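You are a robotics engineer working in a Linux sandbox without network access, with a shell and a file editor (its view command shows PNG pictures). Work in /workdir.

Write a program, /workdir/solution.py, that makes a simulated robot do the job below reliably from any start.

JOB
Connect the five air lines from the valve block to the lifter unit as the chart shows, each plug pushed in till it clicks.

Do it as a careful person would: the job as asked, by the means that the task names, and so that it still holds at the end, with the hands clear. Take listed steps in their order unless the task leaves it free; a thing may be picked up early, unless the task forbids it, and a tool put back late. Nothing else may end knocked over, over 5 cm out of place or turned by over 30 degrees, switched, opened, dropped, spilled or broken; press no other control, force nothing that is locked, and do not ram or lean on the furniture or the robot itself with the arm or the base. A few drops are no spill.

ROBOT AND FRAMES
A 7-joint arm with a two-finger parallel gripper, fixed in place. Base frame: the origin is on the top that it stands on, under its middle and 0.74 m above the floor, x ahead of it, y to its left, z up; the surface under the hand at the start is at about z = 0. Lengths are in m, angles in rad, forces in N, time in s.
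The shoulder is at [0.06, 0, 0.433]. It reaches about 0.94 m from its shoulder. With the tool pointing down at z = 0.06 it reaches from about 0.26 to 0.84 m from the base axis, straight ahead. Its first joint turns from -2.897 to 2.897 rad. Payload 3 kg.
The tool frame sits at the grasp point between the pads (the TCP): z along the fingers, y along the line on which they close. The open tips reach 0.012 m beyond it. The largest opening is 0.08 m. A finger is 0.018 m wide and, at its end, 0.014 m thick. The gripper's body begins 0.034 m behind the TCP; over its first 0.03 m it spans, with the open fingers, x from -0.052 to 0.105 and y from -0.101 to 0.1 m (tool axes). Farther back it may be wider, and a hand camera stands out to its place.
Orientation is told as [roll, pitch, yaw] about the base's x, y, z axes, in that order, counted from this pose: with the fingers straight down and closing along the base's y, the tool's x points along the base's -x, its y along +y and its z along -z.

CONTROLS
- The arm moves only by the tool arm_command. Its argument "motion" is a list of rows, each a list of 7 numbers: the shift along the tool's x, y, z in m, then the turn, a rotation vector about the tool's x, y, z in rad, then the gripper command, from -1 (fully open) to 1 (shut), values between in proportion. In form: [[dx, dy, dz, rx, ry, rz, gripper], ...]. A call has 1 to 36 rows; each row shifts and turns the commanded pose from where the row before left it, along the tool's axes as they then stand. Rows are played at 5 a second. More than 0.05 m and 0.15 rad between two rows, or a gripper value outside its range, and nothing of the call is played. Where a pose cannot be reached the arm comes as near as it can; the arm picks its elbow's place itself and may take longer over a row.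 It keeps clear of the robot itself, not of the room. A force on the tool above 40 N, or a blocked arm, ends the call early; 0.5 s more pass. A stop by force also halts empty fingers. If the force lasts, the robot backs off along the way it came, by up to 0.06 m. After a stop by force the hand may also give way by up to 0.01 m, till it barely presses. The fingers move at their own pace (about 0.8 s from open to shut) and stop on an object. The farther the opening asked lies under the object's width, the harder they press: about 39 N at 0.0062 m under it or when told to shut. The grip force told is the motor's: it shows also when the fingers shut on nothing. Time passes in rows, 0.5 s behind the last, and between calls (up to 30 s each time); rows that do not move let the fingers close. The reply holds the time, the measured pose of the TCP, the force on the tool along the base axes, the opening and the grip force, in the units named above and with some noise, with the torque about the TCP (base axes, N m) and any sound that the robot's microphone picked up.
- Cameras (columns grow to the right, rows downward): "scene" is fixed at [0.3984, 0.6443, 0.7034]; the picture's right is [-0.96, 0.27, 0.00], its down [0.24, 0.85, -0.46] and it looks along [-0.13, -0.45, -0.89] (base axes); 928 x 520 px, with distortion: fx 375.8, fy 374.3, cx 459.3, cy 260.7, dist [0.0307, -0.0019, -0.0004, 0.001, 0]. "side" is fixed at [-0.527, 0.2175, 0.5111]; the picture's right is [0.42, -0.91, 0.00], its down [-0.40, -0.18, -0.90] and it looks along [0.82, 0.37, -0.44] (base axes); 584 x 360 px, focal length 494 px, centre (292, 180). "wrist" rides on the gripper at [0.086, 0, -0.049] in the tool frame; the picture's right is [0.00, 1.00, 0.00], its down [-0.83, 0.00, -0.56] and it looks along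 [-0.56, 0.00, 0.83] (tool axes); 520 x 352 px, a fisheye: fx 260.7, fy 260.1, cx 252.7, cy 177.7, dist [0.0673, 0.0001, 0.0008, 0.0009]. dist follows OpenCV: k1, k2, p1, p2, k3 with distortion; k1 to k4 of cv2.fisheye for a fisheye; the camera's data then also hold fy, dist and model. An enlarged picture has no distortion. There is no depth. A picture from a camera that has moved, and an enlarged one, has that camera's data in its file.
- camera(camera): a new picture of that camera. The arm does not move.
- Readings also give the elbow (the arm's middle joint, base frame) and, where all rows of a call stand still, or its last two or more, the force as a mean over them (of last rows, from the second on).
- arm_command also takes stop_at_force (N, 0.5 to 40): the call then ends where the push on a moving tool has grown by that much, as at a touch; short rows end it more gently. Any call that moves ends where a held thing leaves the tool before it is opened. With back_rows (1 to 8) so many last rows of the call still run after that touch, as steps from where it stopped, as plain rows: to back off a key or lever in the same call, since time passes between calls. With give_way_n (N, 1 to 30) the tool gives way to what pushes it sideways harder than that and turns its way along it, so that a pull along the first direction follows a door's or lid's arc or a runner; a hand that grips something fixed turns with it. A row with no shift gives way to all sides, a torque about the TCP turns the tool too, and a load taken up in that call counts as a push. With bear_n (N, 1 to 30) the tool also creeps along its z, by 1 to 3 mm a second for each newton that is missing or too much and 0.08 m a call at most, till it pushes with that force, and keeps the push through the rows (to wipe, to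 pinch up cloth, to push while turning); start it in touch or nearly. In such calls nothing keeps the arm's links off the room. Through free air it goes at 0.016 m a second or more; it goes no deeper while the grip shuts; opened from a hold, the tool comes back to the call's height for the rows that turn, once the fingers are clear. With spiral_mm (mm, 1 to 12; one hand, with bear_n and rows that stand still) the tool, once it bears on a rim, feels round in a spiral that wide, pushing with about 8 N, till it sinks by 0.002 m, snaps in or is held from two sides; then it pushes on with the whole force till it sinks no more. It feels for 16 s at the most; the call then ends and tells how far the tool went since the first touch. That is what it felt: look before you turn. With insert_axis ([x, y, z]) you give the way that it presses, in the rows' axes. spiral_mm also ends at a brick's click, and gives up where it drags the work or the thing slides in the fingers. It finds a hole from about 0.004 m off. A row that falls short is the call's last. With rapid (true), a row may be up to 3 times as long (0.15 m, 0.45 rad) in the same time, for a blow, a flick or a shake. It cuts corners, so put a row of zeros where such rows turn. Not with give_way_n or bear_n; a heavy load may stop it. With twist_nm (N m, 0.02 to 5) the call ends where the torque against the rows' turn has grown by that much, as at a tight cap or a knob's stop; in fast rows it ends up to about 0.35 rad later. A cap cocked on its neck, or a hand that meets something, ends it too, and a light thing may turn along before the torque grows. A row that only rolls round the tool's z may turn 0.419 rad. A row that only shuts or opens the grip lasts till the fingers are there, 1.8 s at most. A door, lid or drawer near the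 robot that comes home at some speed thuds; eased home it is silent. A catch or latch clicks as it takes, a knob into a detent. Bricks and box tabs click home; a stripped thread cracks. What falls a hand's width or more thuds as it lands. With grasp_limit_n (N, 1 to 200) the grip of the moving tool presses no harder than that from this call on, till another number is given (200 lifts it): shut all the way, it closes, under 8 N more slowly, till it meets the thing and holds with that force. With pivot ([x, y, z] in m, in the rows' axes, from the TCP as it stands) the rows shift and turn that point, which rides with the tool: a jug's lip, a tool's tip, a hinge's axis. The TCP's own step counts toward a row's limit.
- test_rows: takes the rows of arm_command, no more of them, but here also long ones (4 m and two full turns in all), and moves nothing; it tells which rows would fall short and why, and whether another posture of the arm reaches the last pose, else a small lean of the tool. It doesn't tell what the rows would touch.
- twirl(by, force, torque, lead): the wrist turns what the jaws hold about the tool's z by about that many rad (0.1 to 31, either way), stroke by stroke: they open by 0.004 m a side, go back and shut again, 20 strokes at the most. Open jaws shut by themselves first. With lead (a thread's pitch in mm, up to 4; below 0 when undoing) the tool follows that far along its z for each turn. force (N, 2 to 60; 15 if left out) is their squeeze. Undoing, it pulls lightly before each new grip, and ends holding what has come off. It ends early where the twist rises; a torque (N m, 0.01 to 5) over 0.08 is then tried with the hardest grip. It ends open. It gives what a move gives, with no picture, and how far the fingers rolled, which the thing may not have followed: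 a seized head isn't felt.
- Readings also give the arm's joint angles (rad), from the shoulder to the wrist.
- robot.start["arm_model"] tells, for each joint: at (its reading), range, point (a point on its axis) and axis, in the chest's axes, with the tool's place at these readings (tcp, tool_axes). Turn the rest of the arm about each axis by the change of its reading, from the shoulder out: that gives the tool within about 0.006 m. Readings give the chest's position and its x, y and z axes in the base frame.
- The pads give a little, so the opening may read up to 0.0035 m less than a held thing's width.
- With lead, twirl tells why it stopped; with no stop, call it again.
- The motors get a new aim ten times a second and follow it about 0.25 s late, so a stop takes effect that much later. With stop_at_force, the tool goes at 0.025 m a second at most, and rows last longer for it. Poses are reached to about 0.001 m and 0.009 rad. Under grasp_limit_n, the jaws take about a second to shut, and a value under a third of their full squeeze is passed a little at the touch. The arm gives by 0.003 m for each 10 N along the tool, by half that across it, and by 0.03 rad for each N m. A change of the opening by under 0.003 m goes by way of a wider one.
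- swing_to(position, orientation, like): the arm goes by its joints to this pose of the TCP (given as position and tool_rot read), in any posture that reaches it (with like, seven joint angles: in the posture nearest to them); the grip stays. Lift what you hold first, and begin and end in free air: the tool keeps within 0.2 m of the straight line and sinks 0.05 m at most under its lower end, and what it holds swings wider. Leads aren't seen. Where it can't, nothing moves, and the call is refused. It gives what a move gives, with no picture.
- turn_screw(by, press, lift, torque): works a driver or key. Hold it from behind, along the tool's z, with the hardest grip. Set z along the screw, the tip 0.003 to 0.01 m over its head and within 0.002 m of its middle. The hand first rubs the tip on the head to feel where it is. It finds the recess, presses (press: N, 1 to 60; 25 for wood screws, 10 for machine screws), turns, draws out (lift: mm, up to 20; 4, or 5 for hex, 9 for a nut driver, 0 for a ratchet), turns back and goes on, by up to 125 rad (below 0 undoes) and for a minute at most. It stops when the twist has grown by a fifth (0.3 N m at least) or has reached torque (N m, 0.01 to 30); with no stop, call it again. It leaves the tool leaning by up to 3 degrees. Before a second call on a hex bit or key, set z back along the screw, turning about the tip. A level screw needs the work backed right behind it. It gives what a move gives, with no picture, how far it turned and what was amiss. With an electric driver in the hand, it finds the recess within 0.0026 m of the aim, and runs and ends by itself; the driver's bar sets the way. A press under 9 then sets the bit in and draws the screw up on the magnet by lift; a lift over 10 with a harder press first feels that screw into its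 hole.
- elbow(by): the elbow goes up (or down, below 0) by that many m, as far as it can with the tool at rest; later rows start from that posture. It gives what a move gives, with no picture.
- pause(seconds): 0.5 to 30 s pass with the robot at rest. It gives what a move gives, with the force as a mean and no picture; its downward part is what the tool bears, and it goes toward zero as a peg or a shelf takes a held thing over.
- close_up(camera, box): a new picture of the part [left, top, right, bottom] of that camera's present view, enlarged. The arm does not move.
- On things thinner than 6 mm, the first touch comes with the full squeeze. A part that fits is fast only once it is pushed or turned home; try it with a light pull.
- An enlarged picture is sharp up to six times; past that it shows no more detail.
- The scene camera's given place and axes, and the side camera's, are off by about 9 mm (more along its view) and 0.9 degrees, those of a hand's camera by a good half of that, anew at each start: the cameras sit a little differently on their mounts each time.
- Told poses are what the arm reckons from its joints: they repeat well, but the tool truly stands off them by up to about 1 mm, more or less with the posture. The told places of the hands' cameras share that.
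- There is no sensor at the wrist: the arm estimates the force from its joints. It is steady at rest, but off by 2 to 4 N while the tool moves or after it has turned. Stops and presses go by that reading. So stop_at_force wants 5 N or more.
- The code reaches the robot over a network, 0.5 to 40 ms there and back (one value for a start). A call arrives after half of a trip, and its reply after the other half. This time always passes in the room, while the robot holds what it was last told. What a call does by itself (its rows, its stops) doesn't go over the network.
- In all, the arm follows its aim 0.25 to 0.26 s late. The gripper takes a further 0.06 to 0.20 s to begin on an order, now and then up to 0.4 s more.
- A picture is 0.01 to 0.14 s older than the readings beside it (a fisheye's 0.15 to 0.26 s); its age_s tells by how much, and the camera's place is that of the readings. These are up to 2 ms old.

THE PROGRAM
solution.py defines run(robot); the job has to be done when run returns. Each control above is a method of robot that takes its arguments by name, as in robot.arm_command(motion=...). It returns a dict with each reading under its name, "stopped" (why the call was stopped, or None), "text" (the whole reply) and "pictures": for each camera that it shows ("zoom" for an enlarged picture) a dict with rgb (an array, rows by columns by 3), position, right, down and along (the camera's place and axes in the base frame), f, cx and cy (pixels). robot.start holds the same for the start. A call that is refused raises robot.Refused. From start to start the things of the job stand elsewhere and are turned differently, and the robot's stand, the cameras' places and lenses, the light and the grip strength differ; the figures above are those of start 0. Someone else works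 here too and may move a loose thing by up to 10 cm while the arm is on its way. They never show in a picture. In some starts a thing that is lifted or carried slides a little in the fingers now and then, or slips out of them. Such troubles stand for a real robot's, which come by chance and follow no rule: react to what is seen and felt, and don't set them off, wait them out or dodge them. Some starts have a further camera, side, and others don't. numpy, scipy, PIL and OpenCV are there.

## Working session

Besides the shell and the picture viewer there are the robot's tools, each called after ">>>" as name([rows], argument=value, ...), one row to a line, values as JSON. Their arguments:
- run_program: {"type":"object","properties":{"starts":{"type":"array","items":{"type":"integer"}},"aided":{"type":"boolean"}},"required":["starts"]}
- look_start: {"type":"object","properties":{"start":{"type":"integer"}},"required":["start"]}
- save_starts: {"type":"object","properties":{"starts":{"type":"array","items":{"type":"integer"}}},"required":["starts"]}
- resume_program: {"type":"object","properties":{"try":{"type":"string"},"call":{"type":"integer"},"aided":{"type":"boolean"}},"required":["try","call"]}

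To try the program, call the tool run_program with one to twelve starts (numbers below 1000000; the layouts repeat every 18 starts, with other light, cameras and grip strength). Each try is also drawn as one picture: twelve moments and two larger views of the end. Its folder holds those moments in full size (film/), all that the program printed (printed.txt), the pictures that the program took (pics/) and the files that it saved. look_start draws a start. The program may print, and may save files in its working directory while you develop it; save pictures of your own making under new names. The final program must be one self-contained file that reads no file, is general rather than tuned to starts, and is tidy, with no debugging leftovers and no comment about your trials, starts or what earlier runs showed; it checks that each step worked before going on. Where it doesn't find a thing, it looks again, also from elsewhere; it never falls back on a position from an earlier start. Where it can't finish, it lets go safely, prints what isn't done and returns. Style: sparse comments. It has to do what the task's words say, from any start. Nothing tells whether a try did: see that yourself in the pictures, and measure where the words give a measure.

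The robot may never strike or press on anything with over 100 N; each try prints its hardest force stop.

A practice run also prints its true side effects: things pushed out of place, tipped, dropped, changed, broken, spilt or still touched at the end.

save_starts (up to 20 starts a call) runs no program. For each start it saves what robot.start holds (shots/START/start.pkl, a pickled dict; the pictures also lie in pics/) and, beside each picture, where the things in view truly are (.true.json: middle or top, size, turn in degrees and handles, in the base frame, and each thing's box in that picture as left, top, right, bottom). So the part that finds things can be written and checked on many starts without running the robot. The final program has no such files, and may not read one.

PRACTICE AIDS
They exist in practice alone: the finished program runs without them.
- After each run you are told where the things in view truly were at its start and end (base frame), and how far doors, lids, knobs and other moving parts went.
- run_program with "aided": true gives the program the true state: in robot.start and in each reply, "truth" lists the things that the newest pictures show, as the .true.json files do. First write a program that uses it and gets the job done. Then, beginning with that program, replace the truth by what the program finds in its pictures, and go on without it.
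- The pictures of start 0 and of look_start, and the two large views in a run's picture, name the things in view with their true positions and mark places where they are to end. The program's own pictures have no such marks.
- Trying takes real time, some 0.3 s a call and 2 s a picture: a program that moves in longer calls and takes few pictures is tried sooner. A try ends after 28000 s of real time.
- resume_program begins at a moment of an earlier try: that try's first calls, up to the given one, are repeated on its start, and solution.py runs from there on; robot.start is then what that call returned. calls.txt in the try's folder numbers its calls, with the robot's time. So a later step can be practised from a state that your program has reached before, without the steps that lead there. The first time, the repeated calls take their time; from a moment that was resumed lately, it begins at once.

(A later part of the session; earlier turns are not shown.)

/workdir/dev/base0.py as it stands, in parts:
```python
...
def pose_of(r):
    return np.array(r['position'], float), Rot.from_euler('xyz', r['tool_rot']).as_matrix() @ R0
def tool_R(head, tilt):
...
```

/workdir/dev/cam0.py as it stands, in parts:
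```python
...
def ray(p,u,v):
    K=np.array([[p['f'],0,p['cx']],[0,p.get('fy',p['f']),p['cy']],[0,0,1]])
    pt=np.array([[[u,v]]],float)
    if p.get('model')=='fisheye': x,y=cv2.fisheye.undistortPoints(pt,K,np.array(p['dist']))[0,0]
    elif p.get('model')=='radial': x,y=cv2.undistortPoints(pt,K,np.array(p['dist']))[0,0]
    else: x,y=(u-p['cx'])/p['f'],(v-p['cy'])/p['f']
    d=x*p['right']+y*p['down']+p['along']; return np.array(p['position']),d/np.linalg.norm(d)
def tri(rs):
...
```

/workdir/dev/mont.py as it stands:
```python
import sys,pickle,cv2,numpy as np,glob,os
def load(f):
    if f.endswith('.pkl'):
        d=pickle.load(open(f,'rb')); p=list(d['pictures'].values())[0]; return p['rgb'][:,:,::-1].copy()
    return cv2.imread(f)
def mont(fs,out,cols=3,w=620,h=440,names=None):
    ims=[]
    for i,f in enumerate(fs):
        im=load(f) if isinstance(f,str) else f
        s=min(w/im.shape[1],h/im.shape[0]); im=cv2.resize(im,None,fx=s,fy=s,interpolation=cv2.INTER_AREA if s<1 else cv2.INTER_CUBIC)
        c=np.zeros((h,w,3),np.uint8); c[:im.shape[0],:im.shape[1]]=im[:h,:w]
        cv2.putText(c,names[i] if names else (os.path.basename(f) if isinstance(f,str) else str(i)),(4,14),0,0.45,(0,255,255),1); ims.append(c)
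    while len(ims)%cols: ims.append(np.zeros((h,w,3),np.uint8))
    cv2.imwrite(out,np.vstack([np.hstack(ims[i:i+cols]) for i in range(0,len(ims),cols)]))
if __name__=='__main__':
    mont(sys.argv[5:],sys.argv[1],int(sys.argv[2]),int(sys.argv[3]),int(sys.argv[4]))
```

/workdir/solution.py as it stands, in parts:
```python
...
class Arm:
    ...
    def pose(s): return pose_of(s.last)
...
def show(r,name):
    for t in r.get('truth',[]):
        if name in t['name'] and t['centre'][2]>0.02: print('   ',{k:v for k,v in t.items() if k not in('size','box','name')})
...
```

```bash
mkdir -p /workdir/src; cd /workdir/src; cat > 00_head.py <<'EOF'
"""Connect the five air lines from the valve block to the lifter unit as the chart shows."""
from collections import namedtuple
from itertools import combinations

import cv2
import numpy as np
from scipy.optimize import least_squares, linear_sum_assignment
from scipy.spatial.transform import Rotation

UP = np.array([0.0, 0.0, 1.0])
COLOURS = ("red", "blue", "yellow", "black", "green")
NUMBERS, LETTERS = "12345", "ABCDE"

# A plug, measured from the rear face of its coloured body.
PLUG_RADIUS, BODY_LENGTH, COLLAR_END, PLUG_LENGTH = 0.0075, 0.024, 0.030, 0.042
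STEM_LENGTH = PLUG_LENGTH - COLLAR_END
TUBE_RADIUS, TUBE_LENGTH = 0.002, 0.39

# The blocks and their ports.
PORT_PITCH, PORT_HEIGHT = 0.04, 0.042
HOLE_RADIUS, RING_RADIUS, BRASS_RADIUS = 0.004, 0.007, 0.009
BLOCK_HALF, BLOCK_DEPTH, BLOCK_TOP, VALVE_SETBACK, VALVE_TOP = 0.1, 0.07, 0.068, 0.026, 0.12

# The robot.
SHOULDER = np.array([0.06, 0.0, 0.433])
STAND = np.array([[-0.2, -0.14, 0.06], [0.16, 0.23, 0.1]])
TOOL_ZERO = np.diag([-1.0, 1.0, -1.0])
LEAST_TURN = np.radians(-30)


class Failed(Exception):
    """A step did not work."""


# ---------------------------------------------------------------- geometry

def unit(v):
    v = np.asarray(v, float)
    return v / np.linalg.norm(v, axis=-1, keepdims=True)


def level(angle):
    return np.array([np.cos(angle), np.sin(angle), 0.0])


def bearing(v):
    return float(np.arctan2(v[1], v[0]))


def wrap(angle):
    return (angle + np.pi) % (2 * np.pi) - np.pi


def at_height(p, z):
    return np.array([p[0], p[1], z])


def gap(a, b):
    return float(np.hypot(a[0] - b[0], a[1] - b[1]))


def ramp(x, low, high):
    return np.clip((x - low) / (high - low), 0, 1)


def lattice(origin, across, xs, down, ys):
    return origin + np.multiply.outer(ys, down)[:, None] + np.multiply.outer(xs, across)[None]


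def disc(radius):
    return cv2.getStructuringElement(cv2.MORPH_ELLIPSE, (2 * int(round(radius)) + 1,) * 2)


def lookup(image, xy):
    """Bilinear values of an image at an array of (column, row) places."""
    xy = np.asarray(xy, np.float32)
    flat = np.ascontiguousarray(xy.reshape(-1, xy.shape[-2], 2))
    out = cv2.remap(image, flat, None, cv2.INTER_LINEAR, borderMode=cv2.BORDER_REPLICATE)
    return out.reshape(xy.shape[:-1] + image.shape[2:])


class Frame:
    """Axes on the table for someone facing ports: u to the right, v out of the ports, z up."""

    def __init__(self, origin, heading):
        self.origin, self.heading = at_height(origin, 0.0), float(heading)
        self.out, self.right = level(heading), level(heading + np.pi / 2)
        self.axes = np.column_stack([self.right, self.out, UP])

    def point(self, u, v, z=0.0):
        return self.origin + self.axes @ (u, v, z)

    def local(self, p):
        return (np.asarray(p) - self.origin) @ self.axes

    def port(self, index):
        return self.point((index - 2) * PORT_PITCH, 0.0, PORT_HEIGHT)


class Pose(namedtuple("Pose", "at heading tilt roll", defaults=(0.0, 0.0))):
    """The camera side faces `heading`; `tilt` points the fingers away from it, `roll` to its left."""

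    @property
    def axes(self):
        turn = Rotation.from_euler("ZXY", [self.heading, self.roll, self.tilt]).as_matrix()
        return turn @ np.diag([1.0, -1.0, -1.0])

    def shifted(self, by):
        return self._replace(at=self.at + by)

    def lifted(self, z):
        return self._replace(at=at_height(self.at, z))


EOF
cat > 10_view.py <<'EOF'
# ---------------------------------------------------------------- pictures

class View:
    """A picture with its lens; `mount` corrects the told place and axes of the camera."""

    def __init__(self, picture, mount=np.zeros(6), tool=None):
        self.picture, self.tool = picture, tool
        self.rgb = np.asarray(picture["rgb"], np.float32)
        self.focal = np.array([picture["f"], picture.get("fy", picture["f"])])
        self.centre = np.array([picture["cx"], picture["cy"]]) - 0.5
        told = np.column_stack([picture[k] for k in ("right", "down", "along")])
        self.told = np.array(picture["position"], float), Rotation.from_matrix(told).as_matrix()
        self.remount(mount)

    def remount(self, mount):
        at, axes = self.told
        self.at = at + axes @ mount[:3]
        self.axes = axes @ Rotation.from_rotvec(mount[3:]).as_matrix()

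    def project(self, points):
        q = (np.asarray(points) - self.at) @ self.axes
        xy = q[..., :2] / np.maximum(q[..., 2:], 1e-4)
        r2 = (xy ** 2).sum(-1, keepdims=True) + 1e-12
        model, k = self.picture.get("model"), self.picture.get("dist")
        if model == "fisheye":
            t = np.arctan(np.sqrt(r2))
            xy = xy * t * np.polyval([*k[::-1], 1], t * t) / np.sqrt(r2)
        elif k is not None:
            r2 = np.minimum(r2, 6)
            skew = np.array([k[3], k[2]])
            xy = xy * (np.polyval([k[4], k[1], k[0], 1], r2) + 2 * (xy @ skew)[..., None]) + r2 * skew
        return xy * self.focal + self.centre

    def ray(self, pixel):
        xy = (np.asarray(pixel, float) - self.centre) / self.focal
        if self.picture.get("model") == "fisheye":
            dist = np.asarray(self.picture["dist"], float)
            xy = cv2.fisheye.undistortPoints(xy[None, None], np.eye(3), dist)[0, 0]
        return unit(self.axes @ (*xy, 1.0))

    def on_level(self, pixel, z):
        ray = self.ray(pixel)
        return self.at + ray * (z - self.at[2]) / min(ray[2], -1e-3)

    def sample(self, points):
        return lookup(self.rgb, self.project(points))

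    def inside(self, pixels):
        return np.all((pixels >= 1) & (pixels <= np.array(self.rgb.shape[1::-1]) - 2), axis=-1)

    def past_fingers(self, points):
        """Whether the line of sight to each point stays on the camera's side of the finger tips."""
        if self.tool is None:
            return np.ones(np.shape(points)[:-1], bool)
        at, axes = self.tool
        edge = at + axes @ (0.013, 0.0, 0.016) - self.at
        return (points - self.at) @ np.cross(axes[:, 1], edge) > 0


def hues(rgb):
    """How surely each pixel is red, blue, yellow or green, from 0 to 1."""
    r, g, b = np.moveaxis(rgb / (rgb.sum(-1, keepdims=True) + 20), -1, 0)
    return {"red": ramp(r - np.maximum(g, b), 0.14, 0.26),
            "blue": ramp(b - np.maximum(r, g), 0.05, 0.15),
            "yellow": ramp(np.minimum(r, g) - b, 0.15, 0.23),
            "green": ramp(np.minimum(g - r, 2 * (g - b)), 0.05, 0.14)}


def behind_box(eye, points, low, high):
    """Whether a box hides each point from the eye (all in the box's axes)."""
    with np.errstate(divide="ignore", invalid="ignore"):
        a, b = (low - eye) / (points - eye), (high - eye) / (points - eye)
    near, far = np.minimum(a, b).max(-1), np.maximum(a, b).min(-1)
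    return (near <= far) & (near <= 1) & (far >= 0)


Plug = namedtuple("Plug", "colour at heading score")  # the body's middle and the way that the stem points


class Chartless:
    pass


class TableMap:
    """One view laid flat on the table at the height of a lying plug's axis."""

    def __init__(self, view, middle, half, cell, blocks=()):
        self.view, self.cell = view, cell
        self.corner = at_height(middle, PLUG_RADIUS) - (half, half, 0)
        steps = np.arange(0, 2 * half, cell)
        points = lattice(self.corner, level(0), steps, level(np.pi / 2), steps)
        pixels = view.project(points)
        self.rgb = lookup(view.rgb, pixels)
        self.seen = view.inside(pixels) & view.past_fingers(points)
        rest = points[self.seen]
        hidden = behind_box(view.at, rest, *STAND)
        for block in blocks:
            low, high = (-BLOCK_HALF - 0.006, -0.5, 0), (BLOCK_HALF + 0.006, 0.005, BLOCK_TOP + 0.005)
            hidden |= behind_box(block.local(view.at), block.local(rest), np.array(low), np.array(high))
        self.seen[self.seen] = ~hidden
        self.masks = hues(self.rgb)
        coloured = np.max(list(self.masks.values()), axis=0)
        value = self.rgb.max(-1)
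        self.shade = value / self.table_brightness(value, self.seen & (coloured < 0.3))
        self.masks["black"] = ramp(self.shade, 0.6, 0.42) * (1 - coloured)
        self.masks = {c: (m * self.seen).astype(np.float32) for c, m in self.masks.items()}
        self.lines = np.max(list(self.masks.values()), axis=0)
        warmth = (self.rgb[..., 0] - self.rgb[..., 2]) / (self.rgb.sum(-1) + 20)
        bare = self.seen & (self.lines < 0.1)
        usual = np.median(warmth[bare]) if bare.any() else 0.0
        self.metal = (ramp(abs(warmth - usual), 0.025, 0.06) * (1 - self.lines) * self.seen).astype(np.float32)

    def table_brightness(self, value, bare):
        size = value.shape[::-1]
        fill = np.percentile(value[bare], 70) if bare.any() else 128
        small = cv2.resize(np.where(bare, value, fill).astype(np.uint8), None, fx=self.cell / 0.004,
                           fy=self.cell / 0.004, interpolation=cv2.INTER_AREA)
        return np.maximum(cv2.resize(cv2.medianBlur(small, 17), size).astype(np.float32), 0.4 * fill + 1)

    def read(self, layer, points):
        return lookup(layer, (np.asarray(points)[..., :2] - self.corner[:2]) / self.cell)

    def plug_scores(self, colour, places, headings):
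        """How well a plug fits at each place (rows) and heading (columns)."""
        own = self.masks[colour]
        doubt = np.maximum(self.lines - own, ~self.seen)
        turns = np.exp(1j * np.asarray(headings))[None, :, None]
        middles = (places[:, 0] + 1j * places[:, 1])[:, None, None]

        def mean(layer, along, across):
            z = middles + turns * np.add.outer(along, 1j * np.array(across)).ravel() / 1000
            return self.read(layer.astype(np.float32), np.stack([z.real, z.imag], -1)).mean(-1)

        body = mean(own + 0.55 * doubt, [-11, -9, -5, 0, 5, 9, 11], [-6.5, -4, 0, 4, 6.5])
        flanks = mean(own + 0.2 * doubt, [-11, -6, 0, 6, 11], [-12, -9.5, 9.5, 12])
        shoulders = mean(own, [-17, -14.5], [-7, 7])
        front = mean(own, [14, 16], [-5, 0, 5])
        tube = mean(own + 0.4 * doubt, [-16, -20, -24, -28], [0])
        stem = mean(self.metal - own, [16, 19, 23, 27], [-1.5, 1.5])
        return body - 0.7 * flanks - 0.25 * (shoulders + front) + 0.2 * (tube + stem) - 0.3

    def plugs(self, colour, least=0.5):
        kernel = disc(0.007 / self.cell).astype(np.float32)
        fill = cv2.filter2D(self.masks[colour], -1, kernel / kernel.sum())
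        fill = cv2.GaussianBlur(fill, (0, 0), 0.003 / self.cell)
        fill -= 0.5 * cv2.blur(self.masks[colour], (int(0.05 / self.cell),) * 2)
        peaks = np.argwhere((fill > 0.3) & (fill == cv2.dilate(fill, disc(0.008 / self.cell))))
        found = []
        for row, column in sorted(peaks, key=lambda p: -fill[tuple(p)])[:12]:
            at, heading = self.corner + np.array([column, row, 0]) * self.cell, 0.0
            for step, turn, turns in ((0.002, 10, 18), (0.0006, 2, 6)):
                offsets = np.arange(-3, 4) * step
                places = lattice(at, level(0), offsets, level(np.pi / 2), offsets).reshape(-1, 3)
                headings = heading + np.radians(np.arange(-turns, turns + 1) * turn)
                scores = self.plug_scores(colour, places, headings)
                weights = np.exp((scores - scores.max()) / (0.01 if turn < 10 else 1e-5))
                at = weights.sum(1) @ places / weights.sum()
                heading = float(np.angle(weights.sum(0) @ np.exp(1j * headings)))
            found.append(Plug(colour, at, heading, float(scores.max())))
        return distinct(p for p in found if p.score >= least)


def distinct(plugs, apart=0.013):
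    kept = []
    for plug in sorted(plugs, key=lambda p: -p.score):
        if all(gap(plug.at, other.at) > apart for other in kept):
            kept.append(plug)
    return kept


EOF
sed -i '/^class Chartless/,+3d' 10_view.py
cat > /workdir/dev/lib.py <<'EOF'
import glob,json,pickle,os,sys,time
for _f in sorted(glob.glob('/workdir/src/[0-9]*.py')): exec(compile(open(_f).read(),_f,'exec'))
from mont import mont
def loadpic(f):
    d=json.load(open(f[:-4]+'.json')); d['rgb']=cv2.imread(f)[:,:,::-1]; return d
def truth_plugs(s):
    seen={}
    for f in glob.glob(f'/workdir/shots/{s%18}/pics/*.true.json'):
        for t in json.load(open(f))['things']:
            if 'plug' in t['name']: seen[(t['name'],tuple(t['centre']))]=t
    out=[]
    for t in seen.values():
        h=np.radians(t['yaw']+90)
        if s%18==10 and 'black' in t['name']: h+=np.pi
        out.append(Plug(t['name'].split()[0],np.array(t['centre'])-0.009*level(h),wrap(h),1))
    return out
def tool_of(r): return np.array(r['position']),Rotation.from_euler('xyz',r['tool_rot']).as_matrix()@TOOL_ZERO
def draw_map(m,plugs,up=1):
    im=(m.rgb*(0.4+0.6*m.seen[...,None])).astype(np.uint8)[:,:,::-1].copy()
    im=cv2.resize(im,None,fx=up,fy=up)
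    px=lambda p: tuple(int(x) for x in (((p-m.corner)[:2]/m.cell+0.5)*up))
    for p in plugs:
        d=level(p.heading); n=level(p.heading+np.pi/2)
        cv2.polylines(im,[np.array([px(p.at+a*d+b*n) for a,b in [(-.012,-.009),(.012,-.009),(.03,0),(.012,.009),(-.012,.009)]])],True,(255,255,0),1)
    im=im[::-1].copy()
    for p in plugs:
        x,y=px(p.at); cv2.putText(im,f'{p.colour[:3]}{p.score:.2f}',(x+8,im.shape[0]-y),0,0.35,(255,255,255),1)
    return im
EOF
cd ../dev; cat > t1.py <<'EOF'
from lib import *
for s in range(20):
    d=pickle.load(open(f'../shots/{s}/start.pkl','rb')); T=truth_plugs(s); o=''
    for cam,p in d['pictures'].items():
        t=time.time()
        m=TableMap(View(p,tool=tool_of(d) if cam=='wrist' else None),np.array([0.1,0,0]),0.95,0.003)
        P=[q for c in COLOURS if c!='black' for q in m.plugs(c,0.4)]
        good=[q for q in P if any(q.colour==t.colour and gap(q.at,t.at)<0.05 for t in T)]
        flip=sum(1 for q in good if all(abs(wrap(q.heading-t.heading))>0.7 for t in T if t.colour==q.colour))
        o+=f' | {cam} good {len(good)} flip {flip} bad {[(q.colour[:3],round(q.score,2)) for q in P if not any(q is g for g in good)]} {time.time()-t:.1f}s'
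    print(s,o)
EOF
python3 t1.py
```

```text
0  | scene good 8 flip 2 bad [('red', 0.57), ('red', 0.48), ('red', 0.42), ('blu', 0.47), ('blu', 0.43), ('blu', 0.4)] 0.5s | wrist good 8 flip 2 bad [('gre', 0.73), ('gre', 0.46)] 0.2s | side good 8 flip 7 bad [('blu', 0.65), ('blu', 0.56), ('yel', 0.5), ('yel', 0.5), ('gre', 0.5), ('gre', 0.48)] 0.4s
1  | scene good 8 flip 5 bad [('red', 0.5), ('red', 0.48), ('blu', 0.46), ('blu', 0.45), ('yel', 0.54), ('yel', 0.5), ('gre', 0.52), ('gre', 0.49)] 0.4s | wrist good 6 flip 5 bad [('red', 0.43), ('red', 0.42), ('blu', 0.59), ('yel', 0.45), ('yel', 0.42), ('yel', 0.41), ('yel', 0.41), ('yel', 0.4)] 0.3s | side good 7 flip 6 bad [('red', 0.45), ('red', 0.42), ('blu', 0.47), ('blu', 0.42), ('yel', 0.53), ('yel', 0.49), ('gre', 0.48), ('gre', 0.48)] 0.4s
2  | scene good 8 flip 2 bad [('red', 0.51), ('red', 0.51), ('blu', 0.59), ('blu', 0.56), ('blu', 0.46), ('yel', 0.5), ('yel', 0.44), ('yel', 0.43), ('yel', 0.43), ('yel', 0.42), ('yel', 0.41), ('gre', 0.4)] 0.4s | wrist good 7 flip 6 bad [('red', 0.63), ('red', 0.53), ('blu', 0.58), ('blu', 0.42)] 0.3s | side good 8 flip 0 bad [('red', 0.54), ('red', 0.53), ('blu', 0.56), ('blu', 0.55), ('blu', 0.43), ('blu', 0.42), ('blu', 0.42), ('blu', 0.42), ('yel', 0.43), ('gre', 0.47), ('gre', 0.43)] 0.3s
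3  | scene good 8 flip 4 bad [('red', 0.59), ('red', 0.58), ('red', 0.41), ('blu', 0.55), ('blu', 0.49), ('yel', 0.49), ('yel', 0.47), ('yel', 0.44), ('yel', 0.44), ('yel', 0.44), ('yel', 0.44), ('yel', 0.43), ('yel', 0.43), ('yel', 0.43), ('gre', 0.52), ('gre', 0.45)] 0.4s | wrist good 8 flip 6 bad [] 0.2s | side good 8 flip 6 bad [('red', 0.59), ('red', 0.5), ('blu', 0.54), ('blu', 0.52), ('yel', 0.45), ('yel', 0.44), ('yel', 0.44), ('yel', 0.43), ('yel', 0.41), ('gre', 0.44), ('gre', 0.42)] 0.3s
4  | scene good 8 flip 0 bad [('red', 0.57), ('red', 0.54), ('blu', 0.51), ('yel', 0.47), ('yel', 0.47), ('gre', 0.4), ('gre', 0.4)] 0.2s | wrist good 2 flip 0 bad [] 0.1s | side good 8 flip 7 bad [('red', 0.49), ('red', 0.47), ('red', 0.43), ('blu', 0.54), ('blu', 0.51)] 0.4s
5  | scene good 8 flip 2 bad [('red', 0.51), ('red', 0.43), ('blu', 0.5), ('blu', 0.5), ('blu', 0.41), ('yel', 0.53), ('gre', 0.55), ('gre', 0.51)] 0.4s | wrist good 7 flip 1 bad [('yel', 0.47), ('gre', 0.66), ('gre', 0.5)] 0.2s | side good 8 flip 2 bad [('red', 0.53), ('red', 0.52), ('blu', 0.59), ('blu', 0.58), ('blu', 0.47), ('blu', 0.43), ('yel', 0.56), ('yel', 0.5), ('gre', 0.57), ('gre', 0.49)] 0.4s
6  | scene good 6 flip 6 bad [('blu', 0.47), ('blu', 0.41)] 0.2s | wrist good 3 flip 2 bad [] 0.1s | side good 8 flip 0 bad [('red', 0.61), ('red', 0.61), ('blu', 0.65), ('blu', 0.62), ('blu', 0.49), ('blu', 0.4), ('yel', 0.5), ('yel', 0.45), ('gre', 0.54), ('gre', 0.5)] 0.3s
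7  | scene good 8 flip 1 bad [('blu', 0.61), ('blu', 0.46), ('blu', 0.45), ('blu', 0.42), ('blu', 0.41), ('blu', 0.41), ('yel', 0.53), ('yel', 0.49), ('yel', 0.44), ('gre', 0.52), ('gre', 0.49)] 0.3s | wrist good 4 flip 0 bad [('gre', 0.61), ('gre', 0.45)] 0.1s | side good 8 flip 6 bad [('red', 0.44), ('red', 0.4), ('blu', 0.47), ('yel', 0.44)] 0.3s
8  | scene good 8 flip 5 bad [('blu', 0.53), ('blu', 0.41), ('yel', 0.5), ('gre', 0.55), ('gre', 0.5)] 0.4s | wrist good 4 flip 1 bad [('gre', 0.68), ('gre', 0.56)] 0.2s | side good 8 flip 2 bad [('red', 0.52), ('red', 0.51), ('blu', 0.6), ('blu', 0.59), ('blu', 0.47), ('yel', 0.55), ('yel', 0.47), ('gre', 0.52), ('gre', 0.48)] 0.4s
9  | scene good 8 flip 8 bad [('red', 0.58), ('red', 0.55), ('blu', 0.64), ('blu', 0.6), ('blu', 0.48), ('yel', 0.42)] 0.4s | wrist good 4 flip 4 bad [('red', 0.56), ('red', 0.51), ('blu', 0.53), ('yel', 0.43)] 0.3s | side good 7 flip 4 bad [('red', 0.49), ('red', 0.47), ('blu', 0.57), ('blu', 0.53), ('yel', 0.51), ('yel', 0.5), ('yel', 0.5), ('yel', 0.4), ('gre', 0.42)] 0.4s
10  | scene good 8 flip 4 bad [('red', 0.55), ('red', 0.53), ('blu', 0.54), ('blu', 0.52), ('blu', 0.43), ('blu', 0.43), ('blu', 0.41), ('blu', 0.41), ('blu', 0.4), ('yel', 0.41)] 0.4s | wrist good 8 flip 0 bad [('gre', 0.53)] 0.2s | side good 8 flip 1 bad [('red', 0.6), ('red', 0.52), ('blu', 0.59), ('blu', 0.58), ('yel', 0.48), ('yel', 0.48), ('gre', 0.48), ('gre', 0.46)] 0.4s
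11  | scene good 8 flip 4 bad [('red', 0.6), ('red', 0.58), ('blu', 0.54), ('blu', 0.49), ('yel', 0.48), ('yel', 0.45), ('yel', 0.42), ('yel', 0.4), ('gre', 0.54), ('gre', 0.48)] 0.4s | wrist good 8 flip 4 bad [('red', 0.43), ('red', 0.41), ('blu', 0.48), ('yel', 0.54), ('yel', 0.44), ('yel', 0.43), ('gre', 0.47)] 0.3s | side good 8 flip 3 bad [('red', 0.65), ('red', 0.55), ('blu', 0.67), ('blu', 0.6), ('blu', 0.6), ('blu', 0.5), ('yel', 0.47), ('yel', 0.45), ('gre', 0.51), ('gre', 0.5)] 0.3s
12  | scene good 8 flip 8 bad [] 0.2s | wrist good 8 flip 2 bad [('gre', 0.78), ('gre', 0.67), ('gre', 0.63), ('gre', 0.62)] 0.2s | side good 8 flip 4 bad [('red', 0.53), ('red', 0.49), ('blu', 0.58), ('blu', 0.53), ('blu', 0.5), ('gre', 0.41)] 0.4s
13  | scene good 7 flip 2 bad [('red', 0.41), ('blu', 0.47), ('blu', 0.46), ('blu', 0.44), ('blu', 0.43), ('gre', 0.55), ('gre', 0.55)] 0.4s | wrist good 2 flip 0 bad [('blu', 0.59), ('blu', 0.54)] 0.2s | side good 8 flip 5 bad [('red', 0.56), ('red', 0.54), ('blu', 0.6), ('blu', 0.51), ('blu', 0.5), ('yel', 0.49), ('yel', 0.48), ('gre', 0.45), ('gre', 0.41)] 0.4s
14  | scene good 8 flip 0 bad [('red', 0.58), ('red', 0.56), ('red', 0.54), ('blu', 0.58), ('blu', 0.54), ('blu', 0.42), ('yel', 0.49), ('yel', 0.45), ('yel', 0.43), ('yel', 0.43), ('yel', 0.41), ('yel', 0.4), ('gre', 0.43), ('gre', 0.4)] 0.4s | wrist good 5 flip 5 bad [] 0.2s | side good 8 flip 5 bad [('red', 0.54), ('red', 0.51), ('blu', 0.54), ('blu', 0.41), ('yel', 0.45), ('yel', 0.44), ('yel', 0.42), ('yel', 0.42), ('yel', 0.41), ('gre', 0.48), ('gre', 0.42)] 0.3s
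15  | scene good 6 flip 0 bad [('red', 0.61), ('red', 0.59), ('blu', 0.59), ('blu', 0.56), ('blu', 0.48), ('yel', 0.58), ('yel', 0.55), ('gre', 0.64), ('gre', 0.59)] 0.4s | wrist good 4 flip 1 bad [('yel', 0.51), ('yel', 0.43), ('gre', 0.56)] 0.3s | side good 7 flip 5 bad [('red', 0.43), ('blu', 0.58), ('yel', 0.43), ('gre', 0.57), ('gre', 0.49), ('gre', 0.42)] 0.4s
16  | scene good 8 flip 3 bad [('red', 0.41), ('blu', 0.48), ('yel', 0.53), ('gre', 0.54), ('gre', 0.45)] 0.3s | wrist good 6 flip 1 bad [('blu', 0.44), ('yel', 0.42), ('gre', 0.68), ('gre', 0.58)] 0.2s | side good 8 flip 5 bad [('red', 0.45), ('blu', 0.54), ('blu', 0.43), ('yel', 0.48), ('yel', 0.41), ('gre', 0.46), ('gre', 0.43)] 0.4s
17  | scene good 7 flip 5 bad [('red', 0.55), ('red', 0.51), ('blu', 0.57), ('blu', 0.53), ('blu', 0.5), ('yel', 0.42)] 0.4s | wrist good 6 flip 4 bad [('red', 0.58), ('red', 0.53), ('blu', 0.46), ('blu', 0.42)] 0.4s | side good 8 flip 2 bad [('red', 0.58), ('red', 0.53), ('blu', 0.65), ('blu', 0.62), ('blu', 0.51), ('yel', 0.51), ('yel', 0.51), ('gre', 0.56), ('gre', 0.53)] 0.4s
18  | scene good 8 flip 4 bad [('blu', 0.54), ('blu', 0.51), ('blu', 0.48), ('blu', 0.4), ('blu', 0.4)] 0.3s | wrist good 8 flip 0 bad [('yel', 0.68), ('yel', 0.57), ('gre', 0.63), ('gre', 0.48), ('gre', 0.42), ('gre', 0.41), ('gre', 0.4), ('gre', 0.4)] 0.2s | side good 8 flip 2 bad [('blu', 0.59), ('yel', 0.48), ('yel', 0.4), ('gre', 0.48), ('gre', 0.46)] 0.4s
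19  | scene good 8 flip 0 bad [('red', 0.52), ('red', 0.52), ('blu', 0.57), ('blu', 0.56), ('blu', 0.41), ('yel', 0.52), ('yel', 0.5), ('gre', 0.48), ('gre', 0.43)] 0.4s | wrist good 6 flip 5 bad [('red', 0.62), ('red', 0.54), ('blu', 0.51), ('blu', 0.44), ('blu', 0.42), ('blu', 0.42), ('blu', 0.41), ('blu', 0.41), ('blu', 0.41), ('blu', 0.41), ('yel', 0.43)] 0.4s | side good 8 flip 8 bad [('blu', 0.48), ('yel', 0.51), ('yel', 0.42), ('gre', 0.5), ('gre', 0.45)] 0.4s
```

```bash
cd /workdir/dev; python3 - <<'EOF'
import re
f='../src/10_view.py'; s=open(f).read()
s=s.replace("""        return body - 0.7 * flanks - 0.25 * (shoulders + front) + 0.2 * (tube + stem) - 0.3
""","""        trail = np.subtract(*(mean(self.metal + own, way * np.arange(35, 60, 5), [-6, -3, 0, 3, 6]) for way in (-1, 1)))
        return body - 0.7 * flanks - 0.25 * (shoulders + front) + 0.2 * (tube + stem + min(1.5, 500 * self.cell) * trail) - 0.3
""")
open(f,'w').write(s)
EOF
cat > t1.py <<'EOF'
from lib import *
for s in range(20):
    d=pickle.load(open(f'../shots/{s}/start.pkl','rb')); T=truth_plugs(s); o=''
    for cam,p in d['pictures'].items():
        if cam=='side': continue
        t=time.time()
        m=TableMap(View(p,tool=tool_of(d) if cam=='wrist' else None),np.array([0.1,0,0]),0.95,0.003)
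        P=[q for c in COLOURS if c!='black' for q in m.plugs(c,0.6)]
        good=[q for q in P if any(q.colour==t.colour and gap(q.at,t.at)<0.05 for t in T)]
        flip=sum(1 for q in good if all(abs(wrap(q.heading-t.heading))>0.7 for t in T if t.colour==q.colour))
        o+=f' | {cam} good {[int(q.score*100) for q in good]} flip {flip} bad {[int(q.score*100) for q in P if not any(q is g for g in good)]}'
    print(s,o.replace(', ',' '))
EOF
python3 t1.py
```

```text
0  | scene good [72 68 61 60] flip 0 bad [73 69 60 60] | wrist good [86 82 94 89 82 77 67] flip 0 bad [77 75]
1  | scene good [64 60 66 68 67] flip 1 bad [79 78 76 74 64 83 79 78 74] | wrist good [73] flip 0 bad [72 69 87 73 68]
2  | scene good [79 72 63 65 63] flip 2 bad [80 77 88 84 75 78 69 61] | wrist good [64 72 60] flip 0 bad [92 82 86 69]
3  | scene good [65 65 67 65 64 62 60] flip 4 bad [89 87 84 78 78 77 74 68] | wrist good [] flip 0 bad []
4  | scene good [78 76 90 69 69 62] flip 0 bad [81 81 79 67 61 71 64] | wrist good [81 74] flip 0 bad []
5  | scene good [73 72 74 72 77 71 61] flip 0 bad [77 69 75 74 68 78 63 77 74] | wrist good [85 84 80 75 72 63] flip 0 bad [85 78]
6  | scene good [66 64] flip 0 bad [76 66 62 62 60] | wrist good [] flip 0 bad []
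7  | scene good [70 68 63 60 87 60] flip 2 bad [60 74 64 60 78 76 75 70] | wrist good [84 82] flip 0 bad [77 73]
8  | scene good [60 63] flip 0 bad [78 62 61 61 79 64 79 75] | wrist good [78 74 87 83] flip 0 bad [65 84 84]
9  | scene good [62 63 61] flip 0 bad [78 74 88 77 70 67 64 60 66] | wrist good [68] flip 0 bad [86 79 82 70 63]
10  | scene good [70 65 77 73 64 64] flip 0 bad [75 73 75 73 65] | wrist good [90 87 98 79 93 89 89 89] flip 0 bad []
11  | scene good [68 65 66 65 71 60 61] flip 5 bad [89 88 78 75 64 76 74 78 72] | wrist good [67 66] flip 0 bad [70 62 69 69 72 72 60]
12  | scene good [66 65] flip 2 bad [61] | wrist good [87 85 101 93 81 63 73 66] flip 0 bad [88 82 67 62]
13  | scene good [85 78 76 75 70 63] flip 2 bad [68 65 62 66 62 84 82] | wrist good [73 72] flip 0 bad [83 75 65]
14  | scene good [69 68 64 62 69 60 61] flip 2 bad [88 83 60 87 83 68 78 73 62 60 63 61] | wrist good [] flip 0 bad []
15  | scene good [77 74 77 74 78 75] flip 0 bad [79 77 75 75 80 72 77 64] | wrist good [72 72 71 69] flip 0 bad [80 72 67]
16  | scene good [66 63 80 80 65] flip 0 bad [75 74 73] | wrist good [87 86 76 72] flip 0 bad [64 71 60 86 78]
17  | scene good [] flip 0 bad [84 79 85 82 67 65] | wrist good [63 62 61] flip 1 bad [87 82 72 66]
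18  | scene good [65 63 64 62 63] flip 2 bad [66 63 63 62] | wrist good [87 79 80 68 89 85] flip 0 bad [82 72 74 68 65]
19  | scene good [70 69 63 62 65 64 60] flip 3 bad [81 80 86 86 66 81 78 70 64] | wrist good [64 63] flip 0 bad [91 81 76 69 61]
```

```bash
cd /workdir/dev; python3 - <<'EOF'
f='../src/10_view.py'; s=open(f).read()
a=s.index("        shoulders = mean"); b=s.index("    def plugs(self")
s=s[:a]+"""        shoulders = mean(own, [-17, -14.5], [-7, 7])
        front = mean(own, [14, 16], [-5, 0, 5])
        tube = mean(own + 0.4 * doubt, [-16, -20, -24, -28], [0])
        stem = mean(self.metal - own, [16, 19, 23, 27], [-1.5, 1.5])
        widths = [mean(own, along, [-8, -4, 0, 4, 8]) for along in ([-6, 6], [-34, -22], [22, 34])]
        no_neck = ramp(np.maximum(widths[1], widths[2]) / (widths[0] + 1e-3), 0.5, 0.9)
        return body - 0.7 * flanks - 0.25 * (shoulders + front) + 0.2 * (tube + stem) - 0.4 * no_neck - 0.3

"""+s[b:]
open(f,'w').write(s)
EOF
sed -i 's/plugs(c,0.6)/plugs(c,0.45)/' t1.py; python3 t1.py
```

```text
0  | scene good [61 58 61 58 57 53 61 60] flip 2 bad [57] | wrist good [69 69 79 74 59 59 66 56] flip 2 bad []
1  | scene good [63 61 57 55 61 61 57 57] flip 5 bad [] | wrist good [57 54 55 54 55 51] flip 5 bad []
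2  | scene good [72 65 63 60 55 54 65 61] flip 2 bad [] | wrist good [56 55 55 51 47 50 49] flip 6 bad []
3  | scene good [65 65 77 73 64 63 61 58] flip 4 bad [] | wrist good [49 46 54 48 46] flip 3 bad []
4  | scene good [67 66 55 52 62 58 67 63] flip 0 bad [] | wrist good [67 63] flip 0 bad []
5  | scene good [66 61 67 58 63 63 59 55] flip 2 bad [] | wrist good [71 68 45 67 60 66 66] flip 1 bad [47]
6  | scene good [54 50 59 57 46] flip 5 bad [] | wrist good [] flip 0 bad []
7  | scene good [70 68 64 63 62 60 60 58] flip 1 bad [] | wrist good [67 66 52 52] flip 0 bad []
8  | scene good [58 57 70 67 48 47 55 50] flip 5 bad [] | wrist good [59 59 80 73] flip 1 bad []
9  | scene good [57 47 56 54 59 57] flip 6 bad [] | wrist good [51 52 45] flip 3 bad []
10  | scene good [55 49 70 64 56 53 53 51] flip 4 bad [] | wrist good [76 74 89 79 71 66 81 81] flip 0 bad [52]
11  | scene good [61 60 74 73 63 61 63 63] flip 4 bad [] | wrist good [55 52 64 51 56 53] flip 4 bad []
12  | scene good [61 57 59 56 49 48 45] flip 7 bad [] | wrist good [71 67 87 78 58 56 69 65] flip 2 bad [77 67 63 62]
13  | scene good [73 72 63 60 70 69 63] flip 2 bad [45] | wrist good [62 58] flip 0 bad []
14  | scene good [67 65 70 68 65 61 67 63] flip 0 bad [56] | wrist good [50 47 55 48 46] flip 5 bad []
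15  | scene good [71 70 66 64 76 70] flip 0 bad [45 47] | wrist good [56 55 61 61] flip 1 bad []
16  | scene good [51 49 72 67 46] flip 2 bad [52] | wrist good [71 67 67 51 59 57] flip 1 bad []
17  | scene good [54 53 65 54 62 53 51] flip 5 bad [] | wrist good [50 47 54 45 56 52] flip 4 bad []
18  | scene good [65 63 59 55 65 62 57 56] flip 4 bad [] | wrist good [72 64 68 63 67 62 56 52] flip 0 bad [46]
19  | scene good [69 66 66 61 64 63 62 59] flip 0 bad [] | wrist good [56 55 56 53 54 51] flip 5 bad []
```

```bash
cd /workdir/src; cat > 20_ports.py <<'EOF'
# ---------------------------------------------------------------- ports

def blueness(rgb):
    return (rgb[..., 2] - rgb[..., 0]) / (rgb.sum(-1) + 60)


def ring_blobs(view):
    """Places at port height of the blue ovals that have a brass rim."""
    rgb = cv2.GaussianBlur(view.rgb, (0, 0), 0.7)
    blue, places = blueness(rgb), []
    for least in (0.05, 0.11, 0.18):
        outlines, _ = cv2.findContours((blue > least).astype(np.uint8), cv2.RETR_LIST, cv2.CHAIN_APPROX_NONE)
        for outline in (o for o in outlines if 12 <= len(o) <= 600):
            middle, (short, long), _ = cv2.fitEllipse(outline)
            if not 0.85 < cv2.contourArea(outline) / (np.pi * short * long / 4 + 1e-6) < 1.15:
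                continue
            at = view.on_level(middle, PORT_HEIGHT)
            size = (long + 1) * ((at - view.at) @ view.axes[:, 2]) / view.focal[0] / (2 * RING_RADIUS)
            spokes = outline[:, 0] - middle
            rim, core = (lookup(blue, middle + k * spokes) for k in (1.4, 0.2))
            ring = lookup(blue, middle + 0.8 * spokes).mean()
            if 0.65 < size < 1.6 and np.median(rim) < 0 and core.mean() < ring - 0.02:
                if all(gap(at, other) > 0.01 for other in places):
                    places.append(at)
    return places


def rows_of_ports(places, eye):
    """Frames of the rows of five evenly spaced ports among the places, facing the eye."""
    rows = []
    for a, b in combinations(places, 2):
        if abs(gap(a, b) / (4 * PORT_PITCH) - 1) < 0.12:
            hits = sum(any(gap(a + (b - a) * k / 4, p) < 0.006 for p in places) for k in (1, 2, 3))
            if hits >= 2 and all(gap((a + b) / 2, row.origin) > 0.15 for row in rows):
                out = np.cross(b - a, UP)
                rows.append(Frame((a + b) / 2, bearing(out * np.sign(out @ (eye - a)))))
    return rows


def sight_port(view, block, index, reach=0.008):
    """Where a port shows on its block's supposed face, and how large; None where it is not seen."""
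    cell = 0.0002
    steps = np.arange(-round((BRASS_RADIUS + reach) / cell), round((BRASS_RADIUS + reach) / cell) + 1) * cell
    middle = block.port(index)
    if not view.inside(view.project(middle + np.outer([-1, 1], block.right + UP) * BRASS_RADIUS)).all():
        return None
    rgb = view.sample(lattice(middle, block.right, steps, UP, steps))
    blue = cv2.GaussianBlur(rgb[..., 2] - rgb[..., 0], (0, 0), 1.0)
    inner = steps[abs(steps) <= BRASS_RADIUS]
    radius = np.hypot(*np.meshgrid(inner, inner))
    pattern = np.select([radius < HOLE_RADIUS, radius < RING_RADIUS, radius < BRASS_RADIUS], [0, 1, -1], -0.25)
    match = cv2.matchTemplate(blue, pattern.astype(np.float32), cv2.TM_CCOEFF_NORMED)
    _, best, _, corner = cv2.minMaxLoc(match)
    if best < 0.7:
        return None
    centre = np.array(corner) + (len(inner) - 1) / 2
    angles = np.linspace(0, 2 * np.pi, 72, endpoint=False)
    spokes = np.column_stack([np.cos(angles), np.sin(angles)])
    radii = np.arange(-8, 8.1, 0.5) + RING_RADIUS / cell
    fall = np.maximum(-np.diff(lookup(blue, centre + spokes[:, None] * radii[:, None]), axis=1), 0) ** 3 + 1e-9
    edge = fall @ (radii[1:] - 0.25) / fall.sum(1)
    fit = least_squares(lambda x: spokes @ x[:2] + x[2] - edge, [0, 0, radii.mean()], loss="cauchy", f_scale=0.5)
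    u, z = (centre + fit.x[:2]) * cell + steps[0]
    return middle + u * block.right + z * UP, fit.x[2] * cell / RING_RADIUS


def adjust(views, blocks, mount, reach):
    """Fit the blocks' frames and the hand camera's mount to all ports that the views show."""
    sightings = []
    for view in views:
        view.remount(mount)
        for b, block in enumerate(blocks):
            for index in range(5):
                seen = sight_port(view, block, index, reach)
                if seen:
                    sightings.append((*view.told, unit(seen[0] - view.at) @ view.axes, 5 * b + index))
    if len({s[3] for s in sightings}) < 5 * len(blocks):
        raise Failed("not all ports are in sight")
    eyes, axes, rays, which = (np.array(column) for column in zip(*sightings))

    def frames(x):
        return [Frame(row, row[2]) for row in x[6:].reshape(-1, 3)]

    def misses(x):
        ports = np.array([block.port(i) for block in frames(x) for i in range(5)])[which]
        offsets = np.einsum("nij,ni->nj", axes, ports - eyes) - x[:3]
        errors = np.cross(offsets, Rotation.from_rotvec(x[3:6]).apply(rays))
        return np.r_[errors.ravel() / 0.0007, x[:3] / 0.006, x[3:6] / 0.012]

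    start = np.r_[mount, np.ravel([[*b.origin[:2], b.heading] for b in blocks])]
    fit = least_squares(misses, start, loss="soft_l1", x_scale=0.001)
    log("adjust", len(sightings), "rms mm", np.sqrt(np.mean(fit.fun[:-6] ** 2) * 3) * 0.7, "mount", fit.x[:6] * 1000, fit.x[6:])
    return frames(fit.x), fit.x[:6]


EOF
cat > 50_arm.py <<'EOF'
# ---------------------------------------------------------------- the arm

class Arm:
    def __init__(self, robot):
        self.robot, self.reading = robot, robot.start
        self.opening = robot.start["width"]
        self.mount = np.zeros(6)
        self.heard = ""
        self.pose = self.unwound(self.measured())

    def tool(self):
        turn = Rotation.from_euler("xyz", self.reading["tool_rot"]).as_matrix()
        return np.array(self.reading["position"], float), turn @ TOOL_ZERO

    def measured(self, near=0.0):
        at, axes = self.tool()
        heading, roll, tilt = Rotation.from_matrix(axes @ np.diag([1.0, -1.0, -1.0])).as_euler("ZXY")
        return Pose(at, near + wrap(heading - near), tilt, roll)

    def force(self):
        return np.array(self.reading.get("mean force", self.reading["ft_force"]), float)

    @staticmethod
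    def unwound(pose):
        """The same pose, its heading counted so that the wrist gets there without passing its stop."""
        least = bearing(pose.at - SHOULDER) + LEAST_TURN
        return pose._replace(heading=least + (pose.heading - least) % (2 * np.pi))

    def rows(self, poses, step, turn):
        rows, here = [], self.pose
        for goal in poses:
            a, b = np.r_[here.at, here[1:]], np.r_[goal.at, goal[1:]]
            count = max(1, int(np.ceil(max(np.linalg.norm((b - a)[:3]) / step, np.linalg.norm((b - a)[3:]) / turn))))
            for x in np.linspace(a, b, count + 1)[1:]:
                there = Pose(x[:3], *x[3:])
                rotation = Rotation.from_matrix(here.axes.T @ there.axes).as_rotvec()
                grip = np.clip(1 - self.opening / 0.04, -1, 1)
                rows.append(np.r_[(there.at - here.at) @ here.axes, rotation, grip].tolist())
                here = there
        return rows

    def note(self, reply):
        self.reading = reply
        self.heard += " " + str(reply.get("heard", ""))

    def go(self, *poses, step=0.045, rest=0, opening=None, **options):
        """Move through the poses; False if the robot stopped on the way."""
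        if opening is not None:
            self.opening = opening
        rows = self.rows(poses + poses[-1:] * rest, step, 0.13)
        for first in range(0, len(rows), 36):
            self.note(self.robot.arm_command(motion=rows[first:first + 36], **options))
            if self.reading["stopped"]:
                self.pose = self.measured(self.pose.heading + np.clip(poses[-1].heading - self.pose.heading, -6, 6) / 2)
                return False
        self.pose = poses[-1]
        return True

    def view(self, box=None):
        if box is None:
            picture = self.robot.camera(camera="wrist")["pictures"]["wrist"]
        else:
            picture = self.robot.close_up(camera="wrist", box=[int(round(x)) for x in box])["pictures"]["zoom"]
        return View(picture, self.mount, self.tool())


EOF
cat > /workdir/dev/build.py <<'EOF'
import glob,sys
src=''.join(open(f).read() for f in sorted(glob.glob('/workdir/src/[0-9]*.py')))
src+=open('/workdir/dev/devtail.py').read()
for f in sys.argv[1:]: src+=open(f).read()
open('/workdir/solution.py','w').write(src)
compile(src,'solution.py','exec')
EOF
cat > /workdir/dev/devtail.py <<'EOF'


import pickle, time, traceback
np.set_printoptions(precision=4, suppress=True, linewidth=200)
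_LOG = []
_T = {"sim": 0.0, "calls": 0, "t0": time.time(), "rec": []}
def log(*a):
    with open("log.txt", "a") as f:
        print(f"[{_T['calls']} {_T['sim']:.0f}s]", *[f"{x:.4g}" if isinstance(x, (float, np.floating)) else x for x in a], file=f)
class Spy:
    def __init__(self, robot):
        self.robot = robot; self.start = robot.start; self.Refused = robot.Refused
        self.keep("start", {}, robot.start)
    def keep(self, name, kw, r):
        d = {k: v for k, v in r.items() if k != "pictures"}
        d["pictures"] = {c: {k: v for k, v in p.items() if k != "rgb"} for c, p in r.get("pictures", {}).items()}
        _T["rec"].append((name, kw, d))
    def __getattr__(self, name):
        def call(**kw):
            _T["calls"] += 1
            try:
                r = getattr(self.robot, name)(**kw)
            except self.Refused as e:
                log("REFUSED", name, e); _T["rec"].append((name, kw, {})); raise
            _T["sim"] = r.get("time", _T["sim"])
            self.keep(name, kw, r)
            if name not in ("camera", "close_up", "test_rows"):
                extra = [l for l in r["text"].split("\n") if l.split(":")[0] not in ("time", "position", "tool_rot", "ft_force", "mean force", "moment", "width", "grip_force", "joint angles", "elbow", "chest position", "chest axes") and not l.startswith("joints allow")]
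                if extra: log("   >", " | ".join(x[:170] for x in extra))
            return r
        return call
def spied(inner):
    def wrapped(robot):
        try:
            inner(Spy(robot))
        except Exception:
            log(traceback.format_exc()); raise
        finally:
            pickle.dump(_T["rec"], open("rec.pkl", "wb"))
            log("real s", time.time() - _T["t0"])
    return wrapped
if "run" in globals(): run = spied(run)
EOF
cat > /workdir/dev/x1.py <<'EOF'
@spied
def run(robot):
    arm = Arm(robot)
    P = []
    for name, picture in robot.start["pictures"].items():
        if name == "side": continue
        m = TableMap(View(picture, tool=arm.tool() if name == "wrist" else None), SHOULDER, 0.95, 0.003)
        P += [q for c in COLOURS if c != "black" for q in m.plugs(c, 0.48)]
    mid = np.median([p.at for p in P], axis=0)
    h = bearing(mid - SHOULDER) + np.radians(80)
    arm.go(arm.pose.lifted(0.36), arm.unwound(Pose(at_height(mid, 0.36) - 0.03 * level(h), h, np.radians(-15))), rest=1, opening=0.026)
    P = []
    for box in ([40, 0, 270, 230], [240, 0, 470, 230]):
        m = TableMap(arm.view(box), mid, 0.5, 0.002)
        P += [q for c in COLOURS if c != "black" for q in m.plugs(c, 0.55)]
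    P = distinct(P, 0.02)
    for p in P: log(p)
    mid = np.mean([p.at for p in P], axis=0)
    h = bearing(sum(level(p.heading) for p in P)) + np.pi
    f = Frame(mid, h)
    arm.go(arm.unwound(Pose(f.point(0.04, 0.04, 0.2), h, np.radians(20))), rest=1)
    views = [arm.view(box) for box in ([20, 40, 260, 280], [240, 40, 480, 280])]
    places = [p for v in views for p in ring_blobs(v)]
    log(np.array(places))
    blocks = rows_of_ports(places, views[0].at)
    blocks.sort(key=lambda b: f.local(b.origin)[0])
    log([(b.origin, b.heading) for b in blocks])
    if len(blocks) != 2: return
    blocks, arm.mount = adjust(views, blocks, arm.mount, 0.012)
    f = Frame((blocks[0].origin + blocks[1].origin) / 2, blocks[0].heading)
    arm.go(arm.unwound(Pose(f.point(0.05, 0.1, 0.24), f.heading, np.radians(45))), rest=1)
    arm.view(); arm.view([110, 0, 400, 290])
    for b, u, v, z, turn, tilt in ((0, 0.07, 0.11, 0.1, -35, 25), (0, 0.0, 0.09, 0.15, 0, -10), (1, -0.08, 0.09, 0.1, 45, 25)):
        arm.go(arm.unwound(Pose(blocks[b].point(u, v, z), f.heading + np.radians(turn), np.radians(tilt))), rest=2)
        views.append(arm.view([110, 30, 400, 320]))
        log(arm.reading["joint angles"], arm.pose.at - arm.tool()[0])
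    blocks, arm.mount = adjust(views, blocks, arm.mount, 0.016)
    blocks, arm.mount = adjust(views, blocks, arm.mount, 0.004)
    for p in sorted(P, key=lambda p: -f.local(p.at)[0])[::7] + sorted(P, key=lambda p: wrap(p.heading + np.pi - bearing(p.at - SHOULDER)))[:1]:
        g = arm.unwound(Pose(at_height(p.at, 0.015), p.heading + np.pi, np.radians(12)))
        rows = arm.rows([g.lifted(0.1), g], 1, 9)
        r = robot.test_rows(motion=rows)
        log(p.colour, np.degrees(g.heading - bearing(g.at - SHOULDER)), gap(p.at, SHOULDER), repr(r["text"]), list(r))
    arm.go(arm.unwound(Pose(f.point(0, 0.225, 0.25), f.heading, 0.0)), rest=1)
    arm.view(); arm.view([30, 0, 270, 240]); arm.view([240, 0, 480, 240])
EOF
cd /workdir; python3 dev/build.py dev/x1.py
```

```text
(no output)
```

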